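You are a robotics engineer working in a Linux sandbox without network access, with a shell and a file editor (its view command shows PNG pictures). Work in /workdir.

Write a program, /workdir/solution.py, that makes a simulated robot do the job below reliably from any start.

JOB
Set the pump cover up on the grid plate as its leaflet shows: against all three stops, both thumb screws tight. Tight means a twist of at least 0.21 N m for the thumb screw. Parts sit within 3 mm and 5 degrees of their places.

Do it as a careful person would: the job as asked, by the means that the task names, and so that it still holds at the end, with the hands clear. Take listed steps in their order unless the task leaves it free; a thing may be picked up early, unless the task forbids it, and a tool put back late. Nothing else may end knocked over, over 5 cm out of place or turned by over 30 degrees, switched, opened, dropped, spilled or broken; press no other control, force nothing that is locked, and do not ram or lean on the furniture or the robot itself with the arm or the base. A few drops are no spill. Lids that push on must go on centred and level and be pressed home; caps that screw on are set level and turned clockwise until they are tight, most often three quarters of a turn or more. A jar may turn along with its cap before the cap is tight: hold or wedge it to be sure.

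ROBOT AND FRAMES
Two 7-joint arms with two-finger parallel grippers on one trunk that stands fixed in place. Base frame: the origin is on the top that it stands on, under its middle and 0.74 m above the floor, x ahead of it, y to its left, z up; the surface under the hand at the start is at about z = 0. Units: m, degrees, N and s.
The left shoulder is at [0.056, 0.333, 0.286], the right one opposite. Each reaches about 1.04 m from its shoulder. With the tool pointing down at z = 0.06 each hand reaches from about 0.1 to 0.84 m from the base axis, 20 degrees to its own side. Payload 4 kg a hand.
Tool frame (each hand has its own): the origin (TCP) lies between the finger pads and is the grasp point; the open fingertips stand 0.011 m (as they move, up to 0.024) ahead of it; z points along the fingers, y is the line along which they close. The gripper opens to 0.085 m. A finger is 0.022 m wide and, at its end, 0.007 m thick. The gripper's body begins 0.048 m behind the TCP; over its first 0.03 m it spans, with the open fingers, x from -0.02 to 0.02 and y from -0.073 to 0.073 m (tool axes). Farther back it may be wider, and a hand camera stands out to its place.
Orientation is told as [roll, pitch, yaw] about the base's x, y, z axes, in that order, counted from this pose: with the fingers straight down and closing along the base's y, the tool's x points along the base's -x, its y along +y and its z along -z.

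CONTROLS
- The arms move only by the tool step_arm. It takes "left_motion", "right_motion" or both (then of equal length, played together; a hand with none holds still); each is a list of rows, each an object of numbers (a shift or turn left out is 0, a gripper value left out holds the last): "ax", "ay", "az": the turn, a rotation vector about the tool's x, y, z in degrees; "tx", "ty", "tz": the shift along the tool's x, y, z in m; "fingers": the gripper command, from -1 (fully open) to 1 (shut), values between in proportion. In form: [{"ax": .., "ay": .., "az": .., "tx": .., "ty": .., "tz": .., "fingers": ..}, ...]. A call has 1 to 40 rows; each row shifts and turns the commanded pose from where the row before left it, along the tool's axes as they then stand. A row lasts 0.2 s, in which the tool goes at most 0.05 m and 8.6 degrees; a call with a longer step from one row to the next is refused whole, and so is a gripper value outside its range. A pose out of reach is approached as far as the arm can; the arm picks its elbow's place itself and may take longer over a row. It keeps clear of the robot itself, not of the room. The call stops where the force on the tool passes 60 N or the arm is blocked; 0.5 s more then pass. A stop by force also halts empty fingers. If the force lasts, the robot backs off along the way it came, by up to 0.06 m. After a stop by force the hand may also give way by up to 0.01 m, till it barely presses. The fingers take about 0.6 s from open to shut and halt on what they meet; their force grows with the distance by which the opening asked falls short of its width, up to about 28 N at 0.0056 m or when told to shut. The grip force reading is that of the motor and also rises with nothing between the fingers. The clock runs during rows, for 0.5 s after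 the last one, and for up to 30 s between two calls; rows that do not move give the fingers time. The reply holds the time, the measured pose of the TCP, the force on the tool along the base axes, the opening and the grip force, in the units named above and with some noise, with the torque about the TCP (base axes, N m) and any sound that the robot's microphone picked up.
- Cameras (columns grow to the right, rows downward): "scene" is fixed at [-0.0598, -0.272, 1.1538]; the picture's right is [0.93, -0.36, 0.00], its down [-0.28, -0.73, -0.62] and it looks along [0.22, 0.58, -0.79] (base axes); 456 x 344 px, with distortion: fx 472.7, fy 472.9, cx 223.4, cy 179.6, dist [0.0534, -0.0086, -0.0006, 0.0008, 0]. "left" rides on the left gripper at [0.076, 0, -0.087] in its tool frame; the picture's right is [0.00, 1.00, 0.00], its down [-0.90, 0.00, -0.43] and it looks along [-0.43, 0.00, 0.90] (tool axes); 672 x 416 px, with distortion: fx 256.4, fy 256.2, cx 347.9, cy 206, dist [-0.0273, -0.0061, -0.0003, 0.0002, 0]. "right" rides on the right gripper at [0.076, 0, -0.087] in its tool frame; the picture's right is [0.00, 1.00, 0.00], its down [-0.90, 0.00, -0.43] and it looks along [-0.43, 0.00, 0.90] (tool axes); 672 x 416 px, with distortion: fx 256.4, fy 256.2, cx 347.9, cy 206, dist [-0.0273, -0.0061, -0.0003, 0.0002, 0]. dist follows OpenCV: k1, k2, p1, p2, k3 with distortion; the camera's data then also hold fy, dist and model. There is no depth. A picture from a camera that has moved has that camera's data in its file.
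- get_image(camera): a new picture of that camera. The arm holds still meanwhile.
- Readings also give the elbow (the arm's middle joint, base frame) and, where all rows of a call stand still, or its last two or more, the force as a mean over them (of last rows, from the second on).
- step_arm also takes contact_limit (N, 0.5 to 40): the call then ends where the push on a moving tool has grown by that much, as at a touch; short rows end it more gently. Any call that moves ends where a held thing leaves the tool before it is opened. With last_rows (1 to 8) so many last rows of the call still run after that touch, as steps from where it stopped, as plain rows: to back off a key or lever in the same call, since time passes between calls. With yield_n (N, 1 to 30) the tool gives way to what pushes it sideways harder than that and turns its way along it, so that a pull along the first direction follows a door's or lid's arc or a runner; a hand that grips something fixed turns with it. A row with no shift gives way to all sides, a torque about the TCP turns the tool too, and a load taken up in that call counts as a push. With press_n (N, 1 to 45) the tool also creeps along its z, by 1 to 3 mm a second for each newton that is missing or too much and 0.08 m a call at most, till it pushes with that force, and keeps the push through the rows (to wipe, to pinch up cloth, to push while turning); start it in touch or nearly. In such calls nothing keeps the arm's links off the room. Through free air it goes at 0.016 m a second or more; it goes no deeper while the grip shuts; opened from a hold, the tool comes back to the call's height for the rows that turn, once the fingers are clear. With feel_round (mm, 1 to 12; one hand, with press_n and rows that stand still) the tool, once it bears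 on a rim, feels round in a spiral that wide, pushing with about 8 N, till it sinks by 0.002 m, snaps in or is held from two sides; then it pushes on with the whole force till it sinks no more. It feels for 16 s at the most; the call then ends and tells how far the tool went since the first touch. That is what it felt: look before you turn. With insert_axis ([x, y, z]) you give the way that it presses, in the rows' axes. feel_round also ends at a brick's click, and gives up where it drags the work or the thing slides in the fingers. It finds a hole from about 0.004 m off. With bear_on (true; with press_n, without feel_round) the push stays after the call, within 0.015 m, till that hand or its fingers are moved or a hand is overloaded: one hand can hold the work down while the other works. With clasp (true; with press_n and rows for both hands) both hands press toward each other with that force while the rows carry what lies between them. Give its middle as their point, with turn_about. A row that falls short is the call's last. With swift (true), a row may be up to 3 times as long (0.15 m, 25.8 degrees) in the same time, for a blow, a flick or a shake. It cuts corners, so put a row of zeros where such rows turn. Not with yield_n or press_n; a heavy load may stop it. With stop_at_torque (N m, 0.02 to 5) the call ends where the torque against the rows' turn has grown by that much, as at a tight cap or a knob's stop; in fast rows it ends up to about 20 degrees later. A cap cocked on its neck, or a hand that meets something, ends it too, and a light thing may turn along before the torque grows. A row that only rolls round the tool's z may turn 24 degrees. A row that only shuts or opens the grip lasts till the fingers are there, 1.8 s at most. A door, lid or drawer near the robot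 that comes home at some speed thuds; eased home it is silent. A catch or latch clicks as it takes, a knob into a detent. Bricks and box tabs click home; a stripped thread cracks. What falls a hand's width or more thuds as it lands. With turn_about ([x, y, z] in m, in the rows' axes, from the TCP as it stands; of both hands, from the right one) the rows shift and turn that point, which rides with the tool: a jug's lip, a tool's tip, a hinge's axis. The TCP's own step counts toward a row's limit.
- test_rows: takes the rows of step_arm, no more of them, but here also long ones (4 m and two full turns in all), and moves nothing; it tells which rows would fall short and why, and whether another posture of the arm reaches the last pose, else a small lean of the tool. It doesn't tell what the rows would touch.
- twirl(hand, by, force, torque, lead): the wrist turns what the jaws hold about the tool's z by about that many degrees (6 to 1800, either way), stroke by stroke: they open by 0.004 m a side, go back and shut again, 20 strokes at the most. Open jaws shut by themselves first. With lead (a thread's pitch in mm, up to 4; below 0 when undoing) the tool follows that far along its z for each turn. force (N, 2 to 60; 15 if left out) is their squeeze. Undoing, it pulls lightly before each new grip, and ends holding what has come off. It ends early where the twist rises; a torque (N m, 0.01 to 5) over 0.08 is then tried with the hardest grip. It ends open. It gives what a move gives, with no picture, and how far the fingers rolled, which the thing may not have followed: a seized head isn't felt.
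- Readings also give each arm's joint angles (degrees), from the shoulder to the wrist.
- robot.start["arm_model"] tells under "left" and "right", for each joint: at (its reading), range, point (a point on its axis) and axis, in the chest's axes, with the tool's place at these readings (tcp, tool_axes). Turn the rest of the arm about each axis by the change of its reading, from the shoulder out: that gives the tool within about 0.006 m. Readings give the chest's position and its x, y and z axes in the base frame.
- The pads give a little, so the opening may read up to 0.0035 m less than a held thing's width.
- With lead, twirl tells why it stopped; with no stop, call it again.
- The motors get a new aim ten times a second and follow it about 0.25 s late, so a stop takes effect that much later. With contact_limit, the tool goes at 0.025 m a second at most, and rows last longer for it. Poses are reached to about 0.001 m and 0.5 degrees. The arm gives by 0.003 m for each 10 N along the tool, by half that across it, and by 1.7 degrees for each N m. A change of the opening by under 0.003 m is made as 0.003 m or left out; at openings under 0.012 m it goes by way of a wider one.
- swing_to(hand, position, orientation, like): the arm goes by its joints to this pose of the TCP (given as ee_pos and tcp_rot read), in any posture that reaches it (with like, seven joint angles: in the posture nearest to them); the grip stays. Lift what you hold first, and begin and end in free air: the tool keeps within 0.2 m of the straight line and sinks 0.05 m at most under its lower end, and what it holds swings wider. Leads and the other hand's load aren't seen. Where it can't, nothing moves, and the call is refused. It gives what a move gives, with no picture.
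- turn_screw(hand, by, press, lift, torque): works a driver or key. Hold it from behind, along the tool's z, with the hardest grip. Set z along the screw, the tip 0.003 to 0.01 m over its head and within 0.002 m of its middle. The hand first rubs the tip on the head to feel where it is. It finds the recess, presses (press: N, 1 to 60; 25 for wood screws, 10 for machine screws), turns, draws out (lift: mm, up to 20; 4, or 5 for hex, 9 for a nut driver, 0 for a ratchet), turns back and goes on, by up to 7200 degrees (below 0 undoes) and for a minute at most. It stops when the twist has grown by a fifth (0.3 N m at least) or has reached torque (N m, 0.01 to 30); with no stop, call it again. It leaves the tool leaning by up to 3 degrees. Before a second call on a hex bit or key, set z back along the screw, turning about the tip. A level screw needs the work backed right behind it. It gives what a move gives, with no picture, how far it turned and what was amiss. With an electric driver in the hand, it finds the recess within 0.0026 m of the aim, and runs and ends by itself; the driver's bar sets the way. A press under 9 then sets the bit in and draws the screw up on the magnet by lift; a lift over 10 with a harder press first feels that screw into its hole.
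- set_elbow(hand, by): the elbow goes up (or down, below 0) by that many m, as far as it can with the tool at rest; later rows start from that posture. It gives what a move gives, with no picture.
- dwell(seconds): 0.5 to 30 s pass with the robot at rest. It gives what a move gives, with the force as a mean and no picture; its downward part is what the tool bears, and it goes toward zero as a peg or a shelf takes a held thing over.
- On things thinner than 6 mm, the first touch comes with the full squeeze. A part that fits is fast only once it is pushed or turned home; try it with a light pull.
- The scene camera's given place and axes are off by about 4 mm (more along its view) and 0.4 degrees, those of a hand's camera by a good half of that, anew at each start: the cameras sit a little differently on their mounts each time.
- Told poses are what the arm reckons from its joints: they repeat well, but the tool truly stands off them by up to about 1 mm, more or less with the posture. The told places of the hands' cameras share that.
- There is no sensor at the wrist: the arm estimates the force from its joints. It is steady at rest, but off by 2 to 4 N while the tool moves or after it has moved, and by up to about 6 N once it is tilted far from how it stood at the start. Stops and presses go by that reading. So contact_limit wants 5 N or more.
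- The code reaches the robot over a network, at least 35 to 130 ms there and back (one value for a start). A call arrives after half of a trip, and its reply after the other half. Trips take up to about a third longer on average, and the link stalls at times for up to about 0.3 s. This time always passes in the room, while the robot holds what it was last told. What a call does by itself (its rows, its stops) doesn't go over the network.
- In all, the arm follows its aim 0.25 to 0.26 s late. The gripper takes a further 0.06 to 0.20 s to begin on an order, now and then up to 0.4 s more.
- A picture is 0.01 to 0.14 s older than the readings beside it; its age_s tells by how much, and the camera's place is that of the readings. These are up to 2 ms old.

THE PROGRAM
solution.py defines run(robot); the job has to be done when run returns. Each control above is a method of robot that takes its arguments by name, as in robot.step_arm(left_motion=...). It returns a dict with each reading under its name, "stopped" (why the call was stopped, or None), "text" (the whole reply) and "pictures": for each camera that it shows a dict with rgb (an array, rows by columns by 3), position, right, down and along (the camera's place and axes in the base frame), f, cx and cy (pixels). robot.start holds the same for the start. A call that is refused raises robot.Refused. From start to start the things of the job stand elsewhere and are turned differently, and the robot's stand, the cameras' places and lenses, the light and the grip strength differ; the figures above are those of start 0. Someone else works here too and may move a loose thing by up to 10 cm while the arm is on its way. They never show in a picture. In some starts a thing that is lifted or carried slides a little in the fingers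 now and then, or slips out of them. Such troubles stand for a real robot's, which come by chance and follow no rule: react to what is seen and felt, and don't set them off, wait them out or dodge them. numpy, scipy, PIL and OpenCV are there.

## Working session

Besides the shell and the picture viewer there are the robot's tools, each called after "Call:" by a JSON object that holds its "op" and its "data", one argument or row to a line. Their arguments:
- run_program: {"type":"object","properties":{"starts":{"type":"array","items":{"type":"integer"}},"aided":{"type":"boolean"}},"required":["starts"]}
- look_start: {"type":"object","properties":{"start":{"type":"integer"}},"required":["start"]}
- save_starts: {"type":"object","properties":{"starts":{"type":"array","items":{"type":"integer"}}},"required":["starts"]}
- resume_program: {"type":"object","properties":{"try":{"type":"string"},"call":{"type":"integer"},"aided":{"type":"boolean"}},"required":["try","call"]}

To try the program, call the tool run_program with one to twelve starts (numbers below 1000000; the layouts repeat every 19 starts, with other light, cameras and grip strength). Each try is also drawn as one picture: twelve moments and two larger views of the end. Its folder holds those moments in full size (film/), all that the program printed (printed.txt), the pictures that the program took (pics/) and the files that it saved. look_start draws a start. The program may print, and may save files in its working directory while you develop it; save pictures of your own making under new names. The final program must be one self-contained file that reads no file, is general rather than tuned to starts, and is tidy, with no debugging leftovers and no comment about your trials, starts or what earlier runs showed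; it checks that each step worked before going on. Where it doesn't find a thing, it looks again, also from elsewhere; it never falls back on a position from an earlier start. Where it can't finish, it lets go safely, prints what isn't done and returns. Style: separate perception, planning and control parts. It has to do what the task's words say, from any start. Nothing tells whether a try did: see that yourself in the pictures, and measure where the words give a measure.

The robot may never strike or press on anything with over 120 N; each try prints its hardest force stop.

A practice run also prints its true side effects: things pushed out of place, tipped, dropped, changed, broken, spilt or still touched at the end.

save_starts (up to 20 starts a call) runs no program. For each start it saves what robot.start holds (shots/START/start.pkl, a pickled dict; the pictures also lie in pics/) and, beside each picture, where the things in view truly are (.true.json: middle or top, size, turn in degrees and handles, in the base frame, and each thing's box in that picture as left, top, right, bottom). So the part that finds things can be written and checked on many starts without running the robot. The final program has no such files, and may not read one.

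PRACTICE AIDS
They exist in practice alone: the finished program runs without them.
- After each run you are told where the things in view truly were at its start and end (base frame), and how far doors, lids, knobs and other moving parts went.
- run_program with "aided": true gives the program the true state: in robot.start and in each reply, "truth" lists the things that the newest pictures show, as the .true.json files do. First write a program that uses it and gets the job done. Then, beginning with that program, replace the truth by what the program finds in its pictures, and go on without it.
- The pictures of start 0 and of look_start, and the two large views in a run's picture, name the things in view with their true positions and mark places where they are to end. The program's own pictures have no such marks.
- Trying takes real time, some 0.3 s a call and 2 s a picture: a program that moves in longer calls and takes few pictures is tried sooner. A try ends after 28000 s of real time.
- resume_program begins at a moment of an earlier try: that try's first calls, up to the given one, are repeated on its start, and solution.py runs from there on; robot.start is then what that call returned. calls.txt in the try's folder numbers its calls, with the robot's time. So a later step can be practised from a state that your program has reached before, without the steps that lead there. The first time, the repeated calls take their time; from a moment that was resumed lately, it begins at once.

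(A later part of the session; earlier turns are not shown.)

```bash
cd /workdir && cat src/22_parts.py src/24_clutter.py
```

```text
# ======================================================================================
# Perception: fitting a part's shape to pictures
# ======================================================================================

@dataclass
class Outline:
    """Points on the edges that a part shows in a view, with the normals that lead off it."""
    points: np.ndarray
    pixels: np.ndarray
    normals: np.ndarray
    bare: np.ndarray
    shown: float


def trace(corners, pixels, spacing):
    """Evenly spaced points round a convex figure: their places, pixels and outward normals."""
    order = cv2.convexHull(pixels.astype(np.float32), returnPoints=False)[:, 0]
    corners, pixels = corners[order], pixels[order]
    steps = np.roll(pixels, -1, 0) - pixels
    lengths = np.maximum(np.linalg.norm(steps, axis=1), 1e-6)
    normals = steps[:, ::-1] * [1, -1] / lengths[:, None]
    ends = np.cumsum(lengths)
    at = np.arange(0, ends[-1], max(spacing, ends[-1] / 150))
    i = np.searchsorted(ends, at)
    share = (1 - (ends[i] - at) / lengths[i])[:, None]
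    points = corners[i] + share * (np.roll(corners, -1, 0) - corners)[i]
    return points, pixels[i] + share * steps[i], normals[i], (normals, (normals * pixels).sum(1))


def outline(kind, pose, view, with_bare=False, spacing=2.0):
    figures = [trace(pose(piece), view.pixels(pose(piece)), spacing)
               for piece in (kind.pieces if with_bare else kind.painted)]
    rows = []
    for i, (points, pixels, normals, _) in enumerate(figures):
        bare, keep = i >= len(kind.painted), np.ones(len(points), bool)
        for j, (*_, (sides, limits)) in enumerate(figures):
            if j != i and (bare or j < len(kind.painted)):
                keep &= (pixels @ sides.T - limits).max(1) > 1.0
        rows.append((points[keep], pixels[keep], normals[keep], np.full(keep.sum(), bare)))
    if unit(view.pose.p - pose.p) @ pose.axis > 0.45:
        for x, y, z, radius in kind.holes:
            rim = pose(lathe((z, radius), at=(x, y), sides=24))
            points, pixels, normals, _ = trace(rim, view.pixels(rim), spacing / 2)
            rows.append((points, pixels, -normals, np.zeros(len(points), bool)))
    points, pixels, normals, bare = (np.concatenate(column) for column in zip(*rows))
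    keep = sample(view.free, pixels) > 0
    return Outline(points[keep], pixels[keep], normals[keep], bare[keep], keep.mean() if len(keep) else 0.0)


def find_edges(view, paint, line, reach):
    """How far along each normal the part's edge is seen, in pixels, and how plainly."""
    ticks = np.arange(-reach - 2, reach + 2.1, 0.5)
    probes = line.pixels[:, None] + ticks[:, None] * line.normals[:, None]
    painted = sample(view.paints[paint], probes) / 255.0
    colours = sample(view.rgb, probes).astype(np.float32)
    falls = painted[:, 1:-7] - painted[:, 7:-1]
    changes = np.linalg.norm(colours[:, 2:-6] - colours[:, 6:-2], axis=-1)
    strength = np.where(line.bare[:, None], changes / (changes + 35), falls)
    best = (strength * (1 - 0.4 * (ticks[4:-4] / (reach + 0.5)) ** 2)).argmax(1)
    rows = np.arange(len(best))
    across = colours[rows[:, None], best[:, None] + np.arange(9)] ** 2.2
    span = across[:, :1] - across[:, -1:]
    inside = np.clip(((across - across[:, -1:]) * span).sum(-1) / ((span ** 2).sum(-1) + 1), 0, 1)
    offsets = ticks[best + 4] + np.where(line.bare, 0, np.clip(0.5 * inside.sum(1) - 2.25, -1, 1))
    return offsets, np.clip(strength[rows, best], 0, 1)


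LOOSE = np.array([0.01, 0.01, 0.01, 0.4, 0.4, 0.4])
ON_BENCH = np.array([0.01, 0.01, 0.0005, 1e-4, 1e-4, 0.2])
HELD_FAST = np.array([0.0008, 0.0003, 0.0005, 0.005, 0.01, 0.01])
SLIDING = np.array([0.0002, 0.0003, 0.003, 0.003, 0.003, 0.003])
SWINGING = np.array([0.002, 0.0003, 0.003, 0.005, 0.05, 0.01])
SET_DOWN = np.array([0.002, 0.002, 0.001, 0.02, 0.02, 0.05])
COARSE, FINE = (9, 6, 4, 2.5), (3, 2, 1.5)


def fit(kind, pose, views, reaches, spread=LOOSE, frame=np.eye(3)):
    """The pose that lays the part's outline on the views. The spread tells how far it is
    expected to shift along and turn about the frame's axes."""
    turn = np.kron(np.eye(2), frame)
    prior = turn @ np.diag(1 / np.asarray(spread) ** 2) @ turn.T
    moved = np.zeros(6)
    for reach in reaches:
        pivot, rows = pose(kind.middle), []
        for view in views:
            line = outline(kind, pose, view, with_bare=reach < 2.5)
            if len(line.points) > 5:
                offsets, strength = find_edges(view, kind.paint, line, reach)
                local = view.pose.inverse()(line.points)
                slant = -(line.normals * local[:, :2]).sum(1) / local[:, 2]
                pull = np.column_stack([line.normals, slant]) @ view.pose.R.T * view.lens.focal[0] / local[:, 2:]
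                weight = ramp(strength, 0.25, 0.7) * np.where(line.bare, 0.5, 1) * 100 / (40 + len(offsets))
                rows.append((np.hstack([pull, np.cross(line.points - pivot, pull)]), offsets, weight))
        if not rows:
            break
        J, offsets, weight = (np.concatenate(column) for column in zip(*rows))
        step = np.zeros(6)
        for width in (reach, reach / 2, reach / 3):
            trust = weight / (1 + ((offsets - J @ step) / width) ** 2) ** 2
            step = np.linalg.solve((J.T * trust) @ J + prior, (J.T * trust) @ offsets - prior @ moved)
        moved += step
        turned = rotation(step[3:]) @ pose.R
        pose = Pose(pivot + step[:3] - turned @ kind.middle, turned)
    return pose


def support(kind, pose, view, reach=1.0, bare=False):
    """The share of the painted or bare outline that a view bears out, or None if little shows."""
    line = outline(kind, pose, view, with_bare=bare)
    if line.shown < 0.4 or (line.bare == bare).sum() < 4:
        return None
    offsets, strength = find_edges(view, kind.paint, line, reach)
    return float((ramp(strength, 0.2, 0.6) * (np.abs(offsets) < reach + 0.5))[line.bare == bare].mean())


def likeness(kind, pose, view):
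    """The area over which a view's paints suit the part, less that where they don't: in square
    metres, and as a share of the part's painted area."""
    height = pose.inverse()(view.pose.p)[2]
    shapes = [(piece, 1) for piece in kind.painted] + [(piece, 2) for piece in kind.bare]
    shapes.sort(key=lambda shape: -abs(shape[0][:, 2].mean() - height))
    shapes += [(lathe((z, r), at=(x, y), sides=12), 3) for x, y, z, r in kind.holes]
    figures = [view.pixels(pose(piece)) for piece, _ in shapes]
    spread = np.concatenate(figures)
    low, high = (np.clip(edge, 0, view.lens.shape[::-1]).astype(int) for edge in (spread.min(0), spread.max(0) + 2))
    if (high <= low).any():
        return 0.0, 0.0
    window = np.s_[low[1]:high[1], low[0]:high[0]]
    canvas = np.zeros_like(view.free[window])
    for figure, (_, value) in zip(figures, shapes):
        cv2.fillConvexPoly(canvas, cv2.convexHull(((figure - low) * 8).astype(np.int32)), value, shift=3)
    canvas *= view.free[window]
    paint, bench = view.paints[kind.paint][window] / 255, view.paints["bench"][window] / 255
    core = cv2.erode((canvas == 1).astype(np.uint8), np.ones((3, 3), np.uint8), borderValue=0) > 0
    area = ((2 * paint - 1)[core].sum() + (0.4 - 1.4 * paint - 0.8 * bench)[canvas == 2].sum()
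            + 2 * (1 - 2 * paint)[canvas == 3].sum())
    return area / view.scale(pose(kind.middle)) ** 2, min(area / (core.sum() + 5), 1.2)


def most_of(values):
    """The mean of the better two thirds, which allows for some views being blocked."""
    values = sorted(value for value in values if value is not None)
    return float(np.mean(values[len(values) // 3:])) if values else 0.0


def agreement(kind, pose, views, **options):
    return most_of(support(kind, pose, view, **options) for view in views)


def filling(kind, pose, views):
    return most_of(likeness(kind, pose, view)[1] for view in views)


def around(point, span=0.03):
    return point + [(span, 0, 0), (-span, 0, 0), (0, span, 0), (0, -span, 0), (0, 0, 0.03)]


def best_views(views, point, count):
    """Views that show a point from near by and from different sides."""
    worth = {view: view.sees(around(point)).mean() ** 3 * ramp(unit(view.pose.p - point)[2], 0.2, 0.5)
             / np.linalg.norm(view.pose.p - point) for view in views if view.sees(point)}
    chosen = []
    while worth and len(chosen) < count:
        chosen.append(max(worth, key=worth.get))
        del worth[chosen[-1]]
        for view in worth:
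            worth[view] *= 0.4 + 0.6 * ramp(angle_between(view.pose.p - point, chosen[-1].pose.p - point), 0, 0.6)
    return chosen


def centred(kind, point, R):
    return Pose(point - R @ kind.middle, R)


def tilt_of(pose):
    return float(np.degrees(angle_between(pose.axis, UP)))


def resting_tilts(kind):
    """The tilts at which a part rests on a level face, each with how far a fit may be off it."""
    if kind.flat:
        return [(0.0, 7)]
    return [(0.0, 6), (kind.lying, 4)] + [(180.0, 6)] * (kind is not POST)


def oddness(kind, pose):
    """How unlikely it is for a part to be at rest in this pose."""
    tilt, lowest = tilt_of(pose), pose(kind.corners)[:, 2].min()
    if tilt < 12 and not kind.flat:
        astray = max(-lowest, lowest - 0.024, 0)
    else:
        astray = min(abs(lowest - level) + 0.002 * (level > 0) for level in (0, PLATE_TOP, .02, .024, .036, .044))
    leaning = all(abs(tilt - resting) > 0.5 for resting, _ in resting_tilts(kind))
    return 0.12 * leaning + max(astray - 0.0015, 0) / 0.025


def merit(kind, pose, views):
    """How well a pose explains the views."""
    metal = agreement(kind, pose, views, bare=True) if kind.bare and 45 < tilt_of(pose) < 135 else 0.6
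    return 0.6 * agreement(kind, pose, views) + 0.4 * filling(kind, pose, views) + (0.6 if kind is SCREW else 0.2) * (metal - 0.6) - oddness(kind, pose)


def level_across(pose):
    return unit(np.cross(UP, pose.axis) + [1e-9, 0, 0])


def tilted(kind, pose, tilt):
    return centred(kind, pose(kind.middle), rotation(level_across(pose) * np.radians(tilt - tilt_of(pose))) @ pose.R)


def fit_resting(kind, pose, views, tilt, reaches):
    """The best pose at a given tilt."""
    across = level_across(pose)
    frame = np.column_stack([across, np.cross(UP, across), UP])
    turns = [1e-4, 0.3 if kind is TOWER and 45 < tilt < 135 else 1e-4, 0.4]
    return fit(kind, tilted(kind, pose, tilt), views, reaches, [.01, .01, .01, *turns], frame)


def refine(kind, pose, views, reaches=FINE):
    """The best pose near a rough one; it is level where the part seems to rest on something level."""
    if kind is TOWER:
        pose = max((fit(kind, Pose(pose.p, pose.R @ turn_about(2, spin)), views, reaches)
                    for spin in np.radians([0, 20, 40])), key=lambda spun: agreement(kind, spun, views))
    starts = [pose]
    if kind is SCREW and 45 < tilt_of(pose) < 135:
        starts += [tilted(kind, pose, tilt_of(pose) + change) for change in (-18, -9, 9, 18)]
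    free = max((fit(kind, start, views, reaches) for start in starts), key=lambda p: merit(kind, p, views))
    tilt, leeway = min(resting_tilts(kind), key=lambda pair: abs(pair[0] - tilt_of(free)))
    level = fit_resting(kind, free, views, tilt, FINE)
    if abs(tilt_of(free) - tilt) < leeway / 2:
        return level
    return max(level, free, key=lambda candidate: merit(kind, candidate, views))


def right_way_round(kind, pose, views):
    """Of a part whose paint looks alike from both ends, the pose that the rest of it bears out."""
    if kind not in (REST, STOP, POST, STRAP):
        return pose
    swapped = centred(kind, pose(kind.middle), pose.R @ turn_about(2 if kind.flat else 1, np.pi))
    return max(pose, refine(kind, swapped, views), key=lambda candidate: merit(kind, candidate, views))


# ======================================================================================
# Perception: finding the parts
# ======================================================================================

BENCH_LOW, BENCH_HIGH = np.array([-0.385, -0.40, -PLATE_TOP]), np.array([0.42, 0.235, 0.08])
SURE = 0.5


class Votes:
    """For the cells of a box over the bench, which share of the views show each paint there."""
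    CELL = 0.004

    def __init__(self, views, plate, low=BENCH_LOW, high=BENCH_HIGH):
        low, high = np.maximum(low, BENCH_LOW), np.minimum(high, BENCH_HIGH)
        ticks = [np.arange(a + self.CELL / 2, b, self.CELL) for a, b in zip(low, high)]
        self.cells = plate(np.stack(np.meshgrid(*ticks, indexing="ij"), -1))
        flat = self.cells.reshape(-1, 3)
        counts = np.zeros((len(PAINTS), len(flat)), np.uint8)
        for view in views:
            near = np.flatnonzero(((flat - view.pose.p) ** 2).sum(1) < 0.6 ** 2)
            counts[sample(view.labels, view.pixels(flat[near]), cv2.INTER_NEAREST), near] += 1
        self.counts = counts.reshape((-1,) + self.cells.shape[:3])
        self.seen = self.counts[1:].sum(0, dtype=np.uint8)

    def share(self, paint):
        count = self.counts[PAINTS.index(paint)].astype(np.float32)
        return (count >= 2) * count / (self.seen + np.float32(0.5))

    def blobs(self, kind):
        """Places where a part of this kind may be, the likeliest first. The cover shows by its bore."""
        solid = ramp(self.share("black" if kind is COVER else kind.paint), 0.3, 0.85)
        dense = ndimage.gaussian_filter(solid, 1.5, mode="constant")
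        dense -= 1.5 * ndimage.uniform_filter(solid, (17, 17, 3))
        if kind is COVER:
            dense *= ramp(ndimage.uniform_filter(self.share("grey")[..., :2].mean(-1), 17), 0.2, 0.5)[..., None]
        span = 9 if kind is STRAP else 5
        for _ in range(24 if kind is TOWER else 8):
            peak = np.unravel_index(dense.argmax(), dense.shape)
            if dense[peak] < 0.05:
                return
            box = tuple(slice(max(i - span, 0), i + span + 1) for i in peak)
            yield np.average(self.cells[box].reshape(-1, 3), 0, solid[box].ravel() ** 2 + 1e-9)
            apart = np.linalg.norm((self.cells[box[:2]] - self.cells[peak])[..., :2], axis=-1)
            dense[box[:2]] *= apart > span * self.CELL


def guesses(kind, point):
    """Rough poses for a part whose paint was seen round a point."""
    if kind is COVER:
        base = 0.0 if point[2] < 0.045 else point[2] - 0.03
        return [level_pose(*point[:2], base, yaw) for yaw in np.radians(range(0, 360, 12))]
    if kind is STRAP:
        return [centred(kind, point, turn_about(2, yaw)) for yaw in np.radians(range(0, 180, 15))]
    ends = 180 if kind in (REST, STOP, POST) else 360
    turns = [turn_about(2, yaw) @ turn_about(1, np.radians(kind.lying)) for yaw in np.radians(range(0, ends, 30))]
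    bulk = np.array([0, 0, 0.067]) if kind is TOWER else kind.middle
    return [Pose(point - R @ bulk, R) for R in [np.eye(3), *turns] + [turn_about(1, np.pi)] * (kind is not POST)]


def buried(kind, pose, blocks):
    """The share of a part that a pose would put inside the plate or a holder, other than in a hole."""
    if tilt_of(pose) < 15 and not kind.flat:
        return 0.0
    return sum(block.covers(pose(kind.some_skin(200)), -0.002).mean() for block in blocks)


def identify(kind, point, views, blocks, expected=()):
    """The best pose for a part of this kind near a point, and how well it explains the views."""
    def worth(pose):
        return merit(kind, pose, views) - 3 * buried(kind, pose, blocks)

    views = best_views(views, point, 4)
    if len(views) < 2:
        return None, 0.0
    rough = sorted((pose for pose in guesses(kind, point) if buried(kind, pose, blocks) < 0.15 or kind.flat),
                   key=lambda pose: -most_of(likeness(kind, pose, view)[0] for view in views))
    if filling(kind, rough[0], views) < 0.05:
        return None, 0.0
    rough = rough[:3] + [pose for pose in rough[3:] if abs(pose.axis[2]) > 0.99 and not kind.flat]
    poses = [fit_resting(kind, pose, views, tilt_of(pose), COARSE) for pose in rough]
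    poses = sorted((pose for pose in poses if agreement(kind, pose, views) > 0.35), key=worth)[-2:]
    poses = [right_way_round(kind, refine(kind, pose, views, COARSE[2:] + FINE[1:]), views)
             for pose in [*poses, *expected]]
    return max(((pose, worth(pose)) for pose in poses), key=lambda pair: pair[1], default=(None, 0.0))


def find_parts(kind, votes, views, blocks, known):
    """The parts of a kind that the views show, apart from known ones, each with its merit."""
    taken, found = [part for part in known if part.kind is kind], []
    for point in votes.blobs(kind):
        if not any(part.covers(point, 0.003) for part in taken):
            pose, sureness = identify(kind, point, views, blocks)
            if sureness > SURE and not any(part.covers(pose(kind.middle), 0.002) for part in taken):
                taken.append(Part(kind, pose))
                found.append((sureness, taken[-1]))
    return found


def between_pads(kind, held):
    """A part's pose in the tool frame once the pads have centred it and laid it along themselves."""
    along = held.R[:, 0] if kind is STRAP else held.axis
    R = rotation(np.cross(along, unit(along * [1, 0, 1]))) @ held.R
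    nearest = held.p - along * (held.p @ along) if kind is not COVER else held.p
    return Pose(nearest * [1, 0, 1] + R @ held.R.T @ (held.p - nearest), R)


def in_hand(kind, held, view, downs):
    """A held part's pose in the tool frame, or None if the view does not show it there. One view
    can't tell depth, so the part is only taken to have slid in one of the ways that were down while
    it was carried. A flat part, whose outline tells more, may also have swung between the pads."""
    def fitted(shift, swing, spread, frame=np.eye(3)):
        start = view.tool * Pose(shift, turn_about(1, swing)) * held
        pose = fit(kind, start, [view], COARSE[2:] + FINE, spread, view.tool.R @ frame)
        moved = np.linalg.norm(pose(kind.middle) - (view.tool * held)(kind.middle))
        return (support(kind, pose, view) or 0.0) + 0.5 * likeness(kind, pose, view)[1] - 10 * moved - 0.1 * bool(swing), pose

    view = view if kind is TOWER else view.with_free(np.ones_like(view.free))
    across = np.array([0.0, 1.0, 0.0])
    fits = [] if len(downs) else [fitted(np.zeros(3), 0.0, HELD_FAST)]
    for down in (unit(down * [1, 0, 1]) for down in downs):
        frame = np.column_stack([np.cross(across, down), across, down])
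        fits += [fitted(by * down, 0.0, SLIDING, frame) for by in np.arange(0, 0.015, 0.0035)]
        if kind.flat and max(worth for worth, _ in fits) < 1.0:
            fits += [fitted(by * down, swing, SWINGING, frame)
                     for by in (0, 0.005) for swing in np.radians([-30, -18, -6, 6, 18, 30])]
    worth, pose = max(fits, key=lambda pair: pair[0])
    return view.tool.inverse() * pose if worth > 0.3 else None


def still_there(kind, pose, views):
    """The pose of a part that is thought to be about here, or None if the views don't bear that out."""
    spins = np.radians([0, -20, 20] if kind is TOWER else [0])
    fits = [fit(kind, Pose(pose.p, pose.R @ turn_about(2, spin)), views, COARSE[1:] + FINE + FINE[1:], SET_DOWN)
            for spin in spins]
    pose = max(fits, key=lambda fitted: agreement(kind, fitted, views))
    return pose if filling(kind, pose, views) + agreement(kind, pose, views) > 0.8 else None

def find_holders(votes, views, plate):
    """The loose blocks that parts come in."""
    ground = votes.cells[:, :, 0]
    grey = votes.share("grey")[..., 1:4].mean(-1) * ~Part(PLATE, plate).covers(ground, 0.004)
    offsets = flat_grid(*[np.arange(-27, 28) * votes.CELL] * 2, 0.0)
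    yaws = np.radians(np.arange(0, 180, 3))
    scores = []
    for yaw in yaws:
        beyond = (np.abs(offsets @ turn_about(2, yaw))[..., :2] - HOLDERS[0].corners.max(0)[:2]).max(-1)
        inside, ring = beyond < -0.002, np.abs(beyond - 0.008) < 0.005
        kernel = (inside / inside.sum() - ring / ring.sum()).astype(np.float32)
        scores.append(cv2.filter2D(grey.astype(np.float32), -1, kernel, borderType=cv2.BORDER_CONSTANT))
    scores, holders = np.array(scores), []
    for _ in range(4):
        turn, i, j = np.unravel_index(scores.argmax(), scores.shape)
        if scores[turn, i, j] < 0.35:
            break
        scores[:, np.linalg.norm(ground - ground[i, j], axis=-1) < 0.09] = 0
        near = best_views(views, ground[i, j], 5)
        rough = level_pose(*ground[i, j, :2], 0.0, plate.yaw + yaws[turn])
        fits = [Part(kind, fit(kind, rough, near, COARSE + FINE, ON_BENCH)) for kind in HOLDERS]
        best = max(fits, key=lambda part: agreement(part.kind, part.pose, near))
        if agreement(best.kind, best.pose, near) > 0.5:
            holders.append(best)
    return holders


class Clutter:
    """Things of unknown shape: what is left of a block over the bench once every line of sight
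    that reaches the bench has been cut out of it."""
    CELL = 0.003
    LEVELS = np.array([0.003, 0.010, 0.019, 0.030, 0.041])
    TOPS = np.array([0.011, 0.020, 0.031, 0.042, 0.055])

    def __init__(self, plate):
        ticks = [np.arange(a, b, self.CELL) for a, b in zip(BENCH_LOW[:2], BENCH_HIGH[:2] + [0.1, 0])]
        self.plate = plate
        self.cells = plate(np.stack(np.meshgrid(*ticks, self.LEVELS - PLATE_TOP, indexing="ij"), -1))
        self.empty = np.zeros(self.cells.shape[:3], bool)
        self.doubts = np.zeros(self.cells.shape[:3], np.uint8)

    def add(self, view, parts):
        """Takes in a view; what these parts and the plate cover in it is accounted for."""
        known = view.covered(piece for part in [*parts, Part(PLATE, self.plate)] for piece in part.pieces)
        bench = (view.labels == PAINTS.index("bench")).astype(np.uint8)
        strange = view.free & (1 - bench) & (1 - cv2.dilate(known, np.ones((3, 3), np.uint8)))
        near = np.linalg.norm(self.cells[:, :, 0] - view.pose.p, axis=-1) < 0.5
        verdicts = sample(cv2.erode(bench, np.ones((2, 2), np.uint8)) + 2 * strange,
                          view.pixels(self.cells[near]), cv2.INTER_NEAREST)
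        self.empty[near] |= verdicts == 1
        self.doubts[near] = np.minimum(self.doubts[near] + (verdicts == 2), 9)

    def tops(self):
        """Points on top of the clutter."""
        solid = np.logical_and.accumulate((self.doubts >= 2) & ~self.empty, axis=-1)
        solid &= ndimage.binary_opening(solid[..., 0], np.ones((2, 2)))[..., None]
        points = self.cells[solid]
        points[:, 2] = self.TOPS[np.nonzero(solid)[2]]
        return points
```

```bash
cd /workdir && cat src/26_bench.py src/30_arm.py src/32_room.py
```

```text
# ======================================================================================
# Perception: what is known of the bench
# ======================================================================================

TAPE = 0.32


def misfit(kind, pose, wanted):
    """How far a pose is from a wanted one: the shift of its middle, and its turn in degrees."""
    turn = angle_between(pose.axis, wanted.axis)
    if kind.facets:
        turn = max(turn, abs(wrap((wanted.inverse() * pose).yaw, 2 * np.pi / kind.facets)))
    return pose(kind.middle) - wanted(kind.middle), np.degrees(turn)


def bearing_on_stops(cover):
    """How far a cover, given in the plate's frame, presses each stop back. The stops have play in
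    their holes: a little is needed to be sure of touching them, and much would make them lean."""
    return np.array([(cover(point) - point) @ way - gap for point, way, gap in STOP_CONTACTS])


def against_stops(cover, leeway=0.0):
    bearing = bearing_on_stops(cover)
    return bearing.min() > 0.00015 - leeway and bearing.max() < 0.0015 + leeway


class Bench:
    """The plate, and everything that has been seen on it and round it."""

    def __init__(self, plate):
        self.plate = plate
        self.parts, self.holders = [], []
        self.clutter = Clutter(plate)

    @property
    def blocks(self):
        return [Part(PLATE, self.plate), *self.holders]

    def part_in(self, seat):
        """The part that sits in this seat, or None."""
        for part in self.parts:
            if part.kind is seat.kind:
                shift, turn = misfit(part.kind, part.pose, self.plate * seat.pose)
                low = -SCREW_TRAVEL - 0.003 if part.kind is SCREW else -0.003
                if np.linalg.norm(shift[:2]) < seat.play and low < shift[2] < 0.003 and turn < 4.5:
                    return part
        return None

    def first_gap(self):
        """The first seat in the leaflet's order that is not filled, or None."""
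        return next((seat for seat in LEAFLET if not self.part_in(seat)), None)

    def cover_on_rests(self):
        """The cover if it lies on its rests, near enough to its place to be slid there; else None."""
        for part in self.parts:
            if part.kind is COVER:
                shift, turn = misfit(COVER, part.pose, self.plate * COVER_SEAT.pose)
                if np.linalg.norm(shift) < 0.012 and abs(shift[2]) < 0.002 and turn < 12 and tilt_of(part.pose) < 3:
                    return part
        return None

    def screwed_down(self, seat):
        return self.plate.inverse()(self.part_in(seat).pose.p)[2] < 0.002 - SCREW_TRAVEL

    def movable(self):
        """All parts but those in the seats before the first gap."""
        done = list(itertools.takewhile(bool, map(self.part_in, LEAFLET)))
        return [part for part in self.parts if part not in done]

    def loose(self):
        seated = [self.part_in(seat) for seat in LEAFLET]
        return [part for part in self.parts if part not in seated]

    def missing(self):
        """How many of each kind have not been found."""
        short = {kind: count - sum(part.kind is kind for part in self.parts) for kind, count in COUNTS.items()}
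        return {kind: count for kind, count in short.items() if count > 0}

    def search(self, views, votes):
        """Adds the likeliest of the missing parts. The things beyond the tape belong to another job."""
        def doubt(pair):
            return 0.2 * (self.plate.inverse()(pair[1].middle)[0] > TAPE) - pair[0]

        for kind, count in self.missing().items():
            found = sorted(find_parts(kind, votes, views, self.blocks, self.parts), key=doubt)
            self.parts += [part for _, part in found[:count]]

    def search_near(self, views, point, reach=0.12):
        centre = self.plate.inverse()(point) * [1, 1, 0]
        self.search(views, Votes(views, self.plate, centre - reach, centre + reach))

    def take_stock(self, views):
        """Starts afresh from views of the whole bench, keeping only the parts that are in their seats."""
        loose = self.loose()
        self.parts = [part for part in self.parts if part not in loose]
        votes = Votes(views, self.plate)
        self.holders = find_holders(votes, views, self.plate)
        self.search(views, votes)
        self.clutter = Clutter(self.plate)
        for view in views:
            self.clutter.add(view, self.parts + self.holders)

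    def shows(self, view, part):
        """Whether a view has a plain sight of where a part is thought to be."""
        points = part.pose(part.kind.some_skin(24))
        if view.sees(points).mean() < 0.9 or view.scale(part.middle) < 750:
            return False
        lines = unit(view.pose.p - points) * np.arange(0.012, 0.15, 0.006)[:, None, None] + points
        others = [other for other in self.parts + self.holders
                  if other is not part and np.linalg.norm(other.middle - part.middle) < 0.2]
        hidden = np.any([other.covers(lines, 0.001).any(0) for other in others], 0)
        return np.mean(hidden) < 0.3 and unit(view.pose.p - part.middle)[2] > 0.6

    def review(self, views):
        """Forgets the loose parts that the views show to have gone, and returns them."""
        gone = []
        for part in self.loose():
            shares = [likeness(part.kind, part.pose, view)[1] for view in views if self.shows(view, part)]
            if shares and max(shares) < -0.4:
                gone.append(part)
        self.forget(*gone)
        return gone

    def remeasure(self, part, views):
        """Brings a seated part's pose up to date if enough of it shows, and forgets it if it has gone."""
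        views = [view.facing(part, self.parts) for view in views]
        views = [view for view in views if support(part.kind, part.pose, view) is not None]
        if len(views) > 1:
            pose = still_there(part.kind, part.pose, views)
            if pose is None:
                pose, sureness = identify(part.kind, part.middle, views, self.blocks)
                pose = pose if sureness > SURE else None
            if pose:
                part.pose = pose
            elif filling(part.kind, part.pose, views) < 0:
                self.forget(part)

    def forget(self, *parts):
        self.parts = [part for part in self.parts if part not in parts]

    def obstacles(self, without):
        """Points on everything but these parts."""
        things = [thing for thing in self.parts + self.blocks if thing not in without]
        strange = self.clutter.tops()[:, None] + flat_grid(*[np.array([-MM, 0, MM])] * 2, 0.0).reshape(-1, 3)
        return np.concatenate([thing.pose(thing.kind.skin) for thing in things] + [strange.reshape(-1, 3)])

# ======================================================================================
# Planning: the robot's body
# ======================================================================================

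class Chain:
    """Kinematics of one arm. Every method takes arrays of postures, in radians."""
    AXIS_OF_JOINT = (2, 1, 2, 1, 2, 1, 2)

    def __init__(self, model, chest):
        self.limits = np.radians(model["range"])
        carry, points, self.signs = ORIGIN, [], np.ones(7)
        for i, index in enumerate(self.AXIS_OF_JOINT):
            point, axis = chest + model["point"][i], unit(model["axis"][i])
            points.append(carry(point))
            self.signs[i] = np.sign((carry.R @ axis)[index])
            back = rotation(-axis * np.radians(model["at"][i]))
            carry = carry * Pose(point - back @ point, back)
        points.append(carry(chest + model["tcp"]))
        self.base, self.shoulder = points[0], points[1]
        self.links = np.diff(points, axis=0)
        self.tool_axes = np.round(carry.R @ np.transpose(model["tool_axes"]))
        self.upper, self.fore, self.hand = np.diff(np.array(points)[1::2, 2])

    def forward(self, q):
        """The joints' points and the TCP, the joints' axes and the tool's orientation."""
        R = np.broadcast_to(np.eye(3), q.shape[:-1] + (3, 3))
        points, axes = [np.broadcast_to(self.base, q.shape[:-1] + (3,))], []
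        for i, index in enumerate(self.AXIS_OF_JOINT):
            axes.append(R[..., index] * self.signs[i])
            R = R @ turn_about(index, q[..., i] * self.signs[i])
            points.append(points[-1] + R @ self.links[i])
        return np.stack(points, -2), np.stack(axes, -2), R @ self.tool_axes

    def tool(self, q):
        points, _, R = self.forward(q)
        return Pose(points[-1], R)

    def solve(self, q, p, R, rounds=4):
        """The postures nearest to q that reach these poses, and whether they do."""
        for step in range(rounds + 1):
            points, axes, now = self.forward(q)
            turn = 0.5 * np.cross(now, R, axis=-2).sum(-1)
            error = np.concatenate([p - points[:, -1], 0.3 * turn], -1)
            if step == rounds:
                return q, np.linalg.norm(error, axis=-1) < 5e-4
            J = np.concatenate([np.cross(axes, points[:, -1:] - points[:, :-1]), 0.3 * axes], -1)
            gain = np.linalg.solve(J.transpose(0, 2, 1) @ J + 2e-5 * np.eye(6), error[..., None])
            q = q + np.clip((J @ gain)[..., 0], -0.4, 0.4)

    def slack(self, q):
        """How far the joint that is nearest to an end of its range is from it."""
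        return np.minimum(q - self.limits[:, 0], self.limits[:, 1] - q).min(-1)

    def postures(self, p, R, swivels=np.radians(np.arange(-104, 105, 16))):
        """Postures for several tool poses, each with the index of the pose it reaches."""
        reach = p - self.hand * R[..., 2] - self.shoulder
        span = np.linalg.norm(reach, axis=-1)
        index = np.flatnonzero((span < self.upper + self.fore - 0.004) & (span > 0.235))
        index, swivel, arm_flip, wrist_flip = (
            a.ravel() for a in np.meshgrid(index, swivels, [1, -1], [1, -1], indexing="ij"))
        reach, span = reach[index], span[index, None]
        along = reach / span
        above = unit(UP - along * along[:, 2:])
        out = np.cos(swivel)[:, None] * above + np.sin(swivel)[:, None] * np.cross(along, above)
        foot = (self.upper ** 2 - self.fore ** 2 + span ** 2) / (2 * span)
        elbow = along * foot + out * np.sqrt(np.maximum(self.upper ** 2 - foot ** 2, 0))
        q = np.zeros((len(index), 7))

        def aim(direction, flip):
            return (np.arctan2(flip * direction[:, 1], flip * direction[:, 0]),
                    flip * np.arccos(np.clip(direction[:, 2], -1, 1)))

        q[:, 0], q[:, 1] = aim(elbow / self.upper, arm_flip)
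        frame = turn_about(2, q[:, 0]) @ turn_about(1, q[:, 1])
        q[:, 2], q[:, 3] = aim(np.einsum("nji,nj->ni", frame, unit(reach - elbow)), 1)
        frame = frame @ turn_about(2, q[:, 2]) @ turn_about(1, q[:, 3])
        left = frame.transpose(0, 2, 1) @ R[index] @ self.tool_axes.T
        q[:, 4], q[:, 5] = aim(left[..., 2], wrist_flip)
        q[:, 6] = np.arctan2(wrist_flip * left[:, 2, 1], -wrist_flip * left[:, 2, 0])
        q *= self.signs
        keep = self.slack(q) > 0
        index = index[keep]
        q, reached = self.solve(q[keep], p[index], R[index])
        keep = reached & (self.slack(q) > MIN_SLACK)
        return q[keep], index[keep]


MIN_SLACK = np.radians(4.0)
FULL_OPENING = 0.085
CAMERA_IN_TOOL = Pose(np.array([0.076, 0.0, -0.087]), rotation([0, -0.445, 0]) @ turn_about(2, np.pi / 2))

# Balls that cover the robot: (x, y, z, radius), or for an arm (joint, share of the way to
# the next joint, radius).
ARM_BALLS = np.array(
    [(1, s, r) for s, r in ((0, .068), (.33, .058), (.66, .05))]
    + [(2, s, r) for s, r in ((0, .05), (.33, .052), (.66, .06))]
    + [(3, s, r) for s, r in ((0, .068), (.33, .058), (.66, .048))]
    + [(4, s, r) for s, r in ((0, .042), (.5, .048))]
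    + [(5, s, r) for s, r in ((0, .052), (.3, .046), (.6, .042))])
HAND_BALLS = np.array(
    [(0, 0, -.16, .042), (0, 0, -.12, .042), (.05, .022, -.152, .032), (.05, -.022, -.152, .032),
     (.082, 0, -.098, .022), (-.042, 0, -.1, .024), (0, 0, -.075, .028), (0, .045, -.08, .032), (0, -.045, -.08, .032)])
MAST_BALLS = np.array(
    [(0, 0, z, .046) for z in (.015, .055)]
    + [(x, 0, .092, .028) for x in np.arange(-.09, .07, .025)]
    + [(-.163 * s, 0, .1 + .62 * s, .026) for s in np.linspace(0, 1, 22)]
    + [(-.15, 0, .8, .05), (-.13, 0, .86, .07)])


def fingertip(opening):
    """How far the fingertips stand ahead of the TCP."""
    return min(0.024, np.sqrt(0.0571 ** 2 - (opening / 2 - 0.0049) ** 2) - 0.032)


def hand_boxes(opening):
    """The gripper as boxes (low corner, high corner) in the tool frame, fingertips first."""
    half, tip = opening / 2, fingertip(opening)
    knuckle = 0.062 + 0.011 * opening / FULL_OPENING
    pairs = [((-.011, half, tip - .016), (.011, half + .0085, tip)),
             ((-.011, half, tip - .037), (.011, half + .0125, tip - .016)),
             ((-.0195, half, tip - .062), (.0195, half + .032, tip - .038))]
    boxes = []
    for low, high in pairs:
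        boxes += [(low, high), ((low[0], -high[1], low[2]), (high[0], -low[1], high[2]))]
    boxes += [((-.02, -knuckle, -.1), (.02, knuckle, -.048)),
              ((-.037, -.037, -.18), (.037, .037, -.097)),
              ((-.056, -.02, -.119), (-.03, .02, -.082)),
              ((.035, -.045, -.17), (.077, .045, -.135)),
              ((.066, -.015, -.114), (.1, .015, -.081))]
    return np.array(boxes)


@lru_cache(maxsize=None)
def hand_skin(opening, coarseness=1):
    """Points on the gripper, and how far each has to stay above whatever lies below it."""
    points, gaps = [], []
    for i, box in enumerate(hand_boxes(opening)):
        finger = i < 4
        points.append(box_skin(*box, coarseness * (0.0056 if finger else 0.011)))
        gaps.append(np.full(len(points[-1]), 0.0008 if finger else 0.004))
    return np.concatenate(points), np.concatenate(gaps)


def carry_all(p, R, points):
    """The same points as each of several poses carries them."""
    return p[:, None] + points @ R.transpose(0, 2, 1)


def ball_gaps(centres, radii, balls):
    """The least gap between each of several sets of balls and one fixed set."""
    squares = ((centres ** 2).sum(-1)[..., None] - 2 * centres @ balls[:, :3].T
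               + (balls[:, :3] ** 2).sum(-1))
    return (np.sqrt(np.maximum(squares, 0)) - radii[:, None] - balls[:, 3]).min((-1, -2))


def finger_balls(opening):
    tip = fingertip(opening)
    return np.array([(0, side * (opening / 2 + y), tip - back, r) for side in (1, -1)
                     for y, back, r in ((.004, .006, .013), (.006, .026, .014), (.013, .054, .025))])


def body_balls(chain, q, fingers):
    """Centres and radii of the balls that cover an arm and its hand, given those of fingers and load."""
    points, _, R = chain.forward(q)
    joint, share = ARM_BALLS[:, 0].astype(int), ARM_BALLS[:, 1:2]
    arm = points[:, joint] * (1 - share) + points[:, joint + 1] * share
    hand = np.concatenate([HAND_BALLS, fingers])
    return (np.concatenate([arm, carry_all(points[:, -1], R, hand[:, :3])], 1),
            np.concatenate([ARM_BALLS[:, 2], hand[:, 3]]))


def column_balls(chain):
    return np.array([(*chain.base[:2], z, 0.052) for z in np.arange(0.02, 0.25, 0.032)])


# ======================================================================================
# Planning: free space and paths
# ======================================================================================

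TRAVEL_FLOOR = 0.11
LEAFLET_FOOT, LEAFLET_LEFT, LEAFLET_TOP, LEAFLET_LEAN = 0.222, -0.215, 0.27, np.radians(33.0)
LEFT_WALL, BACK_WALL = -0.385, 0.41


def wall_gaps(plate, points):
    """How far points are from the walls and from the row of leaflets behind the plate."""
    u, v, _ = np.moveaxis((points - plate.p) @ plate.R, -1, 0)
    z = points[..., 2]
    face = (LEAFLET_FOOT - v) * np.cos(LEAFLET_LEAN) + z * np.sin(LEAFLET_LEAN)
    beside = np.hypot(np.maximum(LEAFLET_LEFT - u, 0), np.maximum(face, 0))
    leaflet = np.maximum(np.where(beside > 0, beside, face), z - LEAFLET_TOP)
    return np.minimum(leaflet, np.minimum(u - LEFT_WALL, BACK_WALL - v))


class FreeSpace:
    """Where one arm, with its load, is clear of the room and of the rest of the robot."""

    def __init__(self, chain, plate, other_chain, other_posture, fingers):
        self.chain, self.plate, self.fingers = chain, plate, fingers
        centres, radii = body_balls(other_chain, other_posture[None], finger_balls(FULL_OPENING))
        self.fixed = np.concatenate(
            [MAST_BALLS, column_balls(other_chain), np.column_stack([centres[0], radii])])
        self.column = column_balls(chain)

    def gaps(self, q, floor=0.0):
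        """The least gap in each posture, with the hand kept above the floor height."""
        centres, radii = body_balls(self.chain, q, self.fingers)
        arm = len(ARM_BALLS)
        undersides = centres[..., 2] - radii
        folded = (np.linalg.norm(centres[:, arm - 2:, None] - centres[:, None, :6], axis=-1)
                  - radii[arm - 2:, None] - radii[:6])
        gaps = [ball_gaps(centres[:, 1:], radii[1:], self.fixed),
                ball_gaps(centres[:, 6:], radii[6:], self.column),
                folded.min((1, 2)), undersides[:, :arm - 1].min(1) - 0.06]
        if floor:
            gaps.append(undersides[:, arm - 1:].min(1) - floor + 0.02)
        if self.plate is not None:
            gaps.append((wall_gaps(self.plate, centres[:, 1:]) - radii[1:]).min(1))
        return np.min(gaps, 0)

    def floor_lift(self, q):
        """How far the hand has to rise from each posture to be at travelling height."""
        centres, radii = body_balls(self.chain, q, self.fingers)
        return TRAVEL_FLOOR + 0.003 - (centres[..., 2] - radii)[:, len(ARM_BALLS) - 1:].min(1)

    def path(self, start, goal):
        """Postures that lead from start to goal by clear straight moves of the joints, or None.
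        Routes branch out from both ends until two of them meet."""
        ends = np.array([start, goal])
        tightest = self.gaps(ends, TRAVEL_FLOOR) - 0.004

        def clear(q):
            least = (tightest + 0.03 * np.abs(q[:, None] - ends).max(-1)).min(1)
            return self.gaps(q, TRAVEL_FLOOR) > np.minimum(least, 0.015)

        if headway(clear, ends[:1], ends[1:])[0] == 1:
            return [goal]
        chance = np.random.default_rng(0)
        low, high = (self.chain.limits + [0.1, -0.1]).T
        trees = [[start]], [[goal]]
        for spread in (0.15, 0.3, 0.5, 0.8) + (1.2, 0.6, 2.0) * 6:
            vias = start + chance.uniform(0, 1, (120, 1)) * (goal - start)
            vias = np.clip(vias + chance.normal(0, spread, vias.shape), low, high)
            vias = vias[self.gaps(vias, TRAVEL_FLOOR) > 0.02]
            if len(vias):
                heads, tails = (branch_out(clear, tree, vias) for tree in trees)
                routes = [head + tail[-2::-1] for head, tail in zip(heads, tails) if head and tail]
                if routes:
                    return cut_short(clear, min(routes, key=lambda route: travel(*route)), chance)
        return None


def headway(clear, starts, ends):
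    """Which share of each straight move from a start to its end is clear."""
    starts, ends = np.broadcast_arrays(starts, ends)
    count = 2 + int(np.abs(ends - starts).max() / 0.06)
    passed = np.zeros(len(starts), int)
    for first in range(0, count, 8):
        alive = np.flatnonzero(passed == first)
        if len(alive):
            shares = np.arange(first + 1, min(first + 8, count) + 1)[:, None] / count
            q = starts[alive, None] + shares * (ends - starts)[alive, None]
            passed[alive] += np.logical_and.accumulate(clear(q.reshape(-1, 7)).reshape(len(alive), -1), 1).sum(1)
    return passed / count


def branch_out(clear, tree, vias):
    """Adds routes that lead towards the vias, and returns for each via the route to it, or None."""
    tips = np.array([route[-1] for route in tree])
    nearest = travel(vias[:, None], tips).argmin(1)
    arrivals = []
    for i, via, share in zip(nearest, vias, headway(clear, tips[nearest], vias)):
        if share > 0.05:
            tree.append(tree[i] + [via if share == 1 else tips[i] + 0.7 * share * (via - tips[i])])
        arrivals.append(tree[-1] if share == 1 else None)
    return arrivals


def cut_short(clear, route, chance):
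    """The corners of a route after its start, once those that are needless have been left out
    and the others drawn in as far as they go."""
    for _ in range(4):
        corners, at = route[:1], 0
        while at < len(route) - 1:
            shares = headway(clear, route[at][None], np.array(route[at + 1:]))
            at += 1 + np.flatnonzero(shares == 1).max(initial=0)
            corners.append(route[at])
        route = corners
        for i in range(1, len(route) - 1):
            before, corner, after = route[i - 1:i + 2]
            options = corner + chance.uniform(0, 1, (40, 7)) ** 2 * ((before + after) / 2 - corner)
            options = options[headway(clear, before[None], options) + headway(clear, options, after[None]) == 2]
            route[i] = min([corner, *options], key=lambda option: travel(before, option, after))
    return route[1:]


def travel(*postures):
    """The cost of going through these postures: mostly the turn of the busiest joint."""
    steps = [np.abs(b - a) for a, b in zip(postures, postures[1:])]
    return sum(step.max(-1) + 0.15 * step.sum(-1) for step in steps)


def swings(chain, start, end):
    """A straight move of the joints, cut into pieces in which the tool strays little."""
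    shares = np.linspace(0, 1, 15)[:, None]
    track = chain.forward(start + shares * (end - start))[0][:, -1]
    stray = np.linalg.norm(track - (track[0] + shares * (track[-1] - track[0])), axis=1).max()
    if stray < 0.16 and track[:, 2].min() > min(track[0, 2], track[-1, 2]) - 0.035:
        return [end]
    middle = (start + end) / 2
    return swings(chain, start, middle) + swings(chain, middle, end)
```

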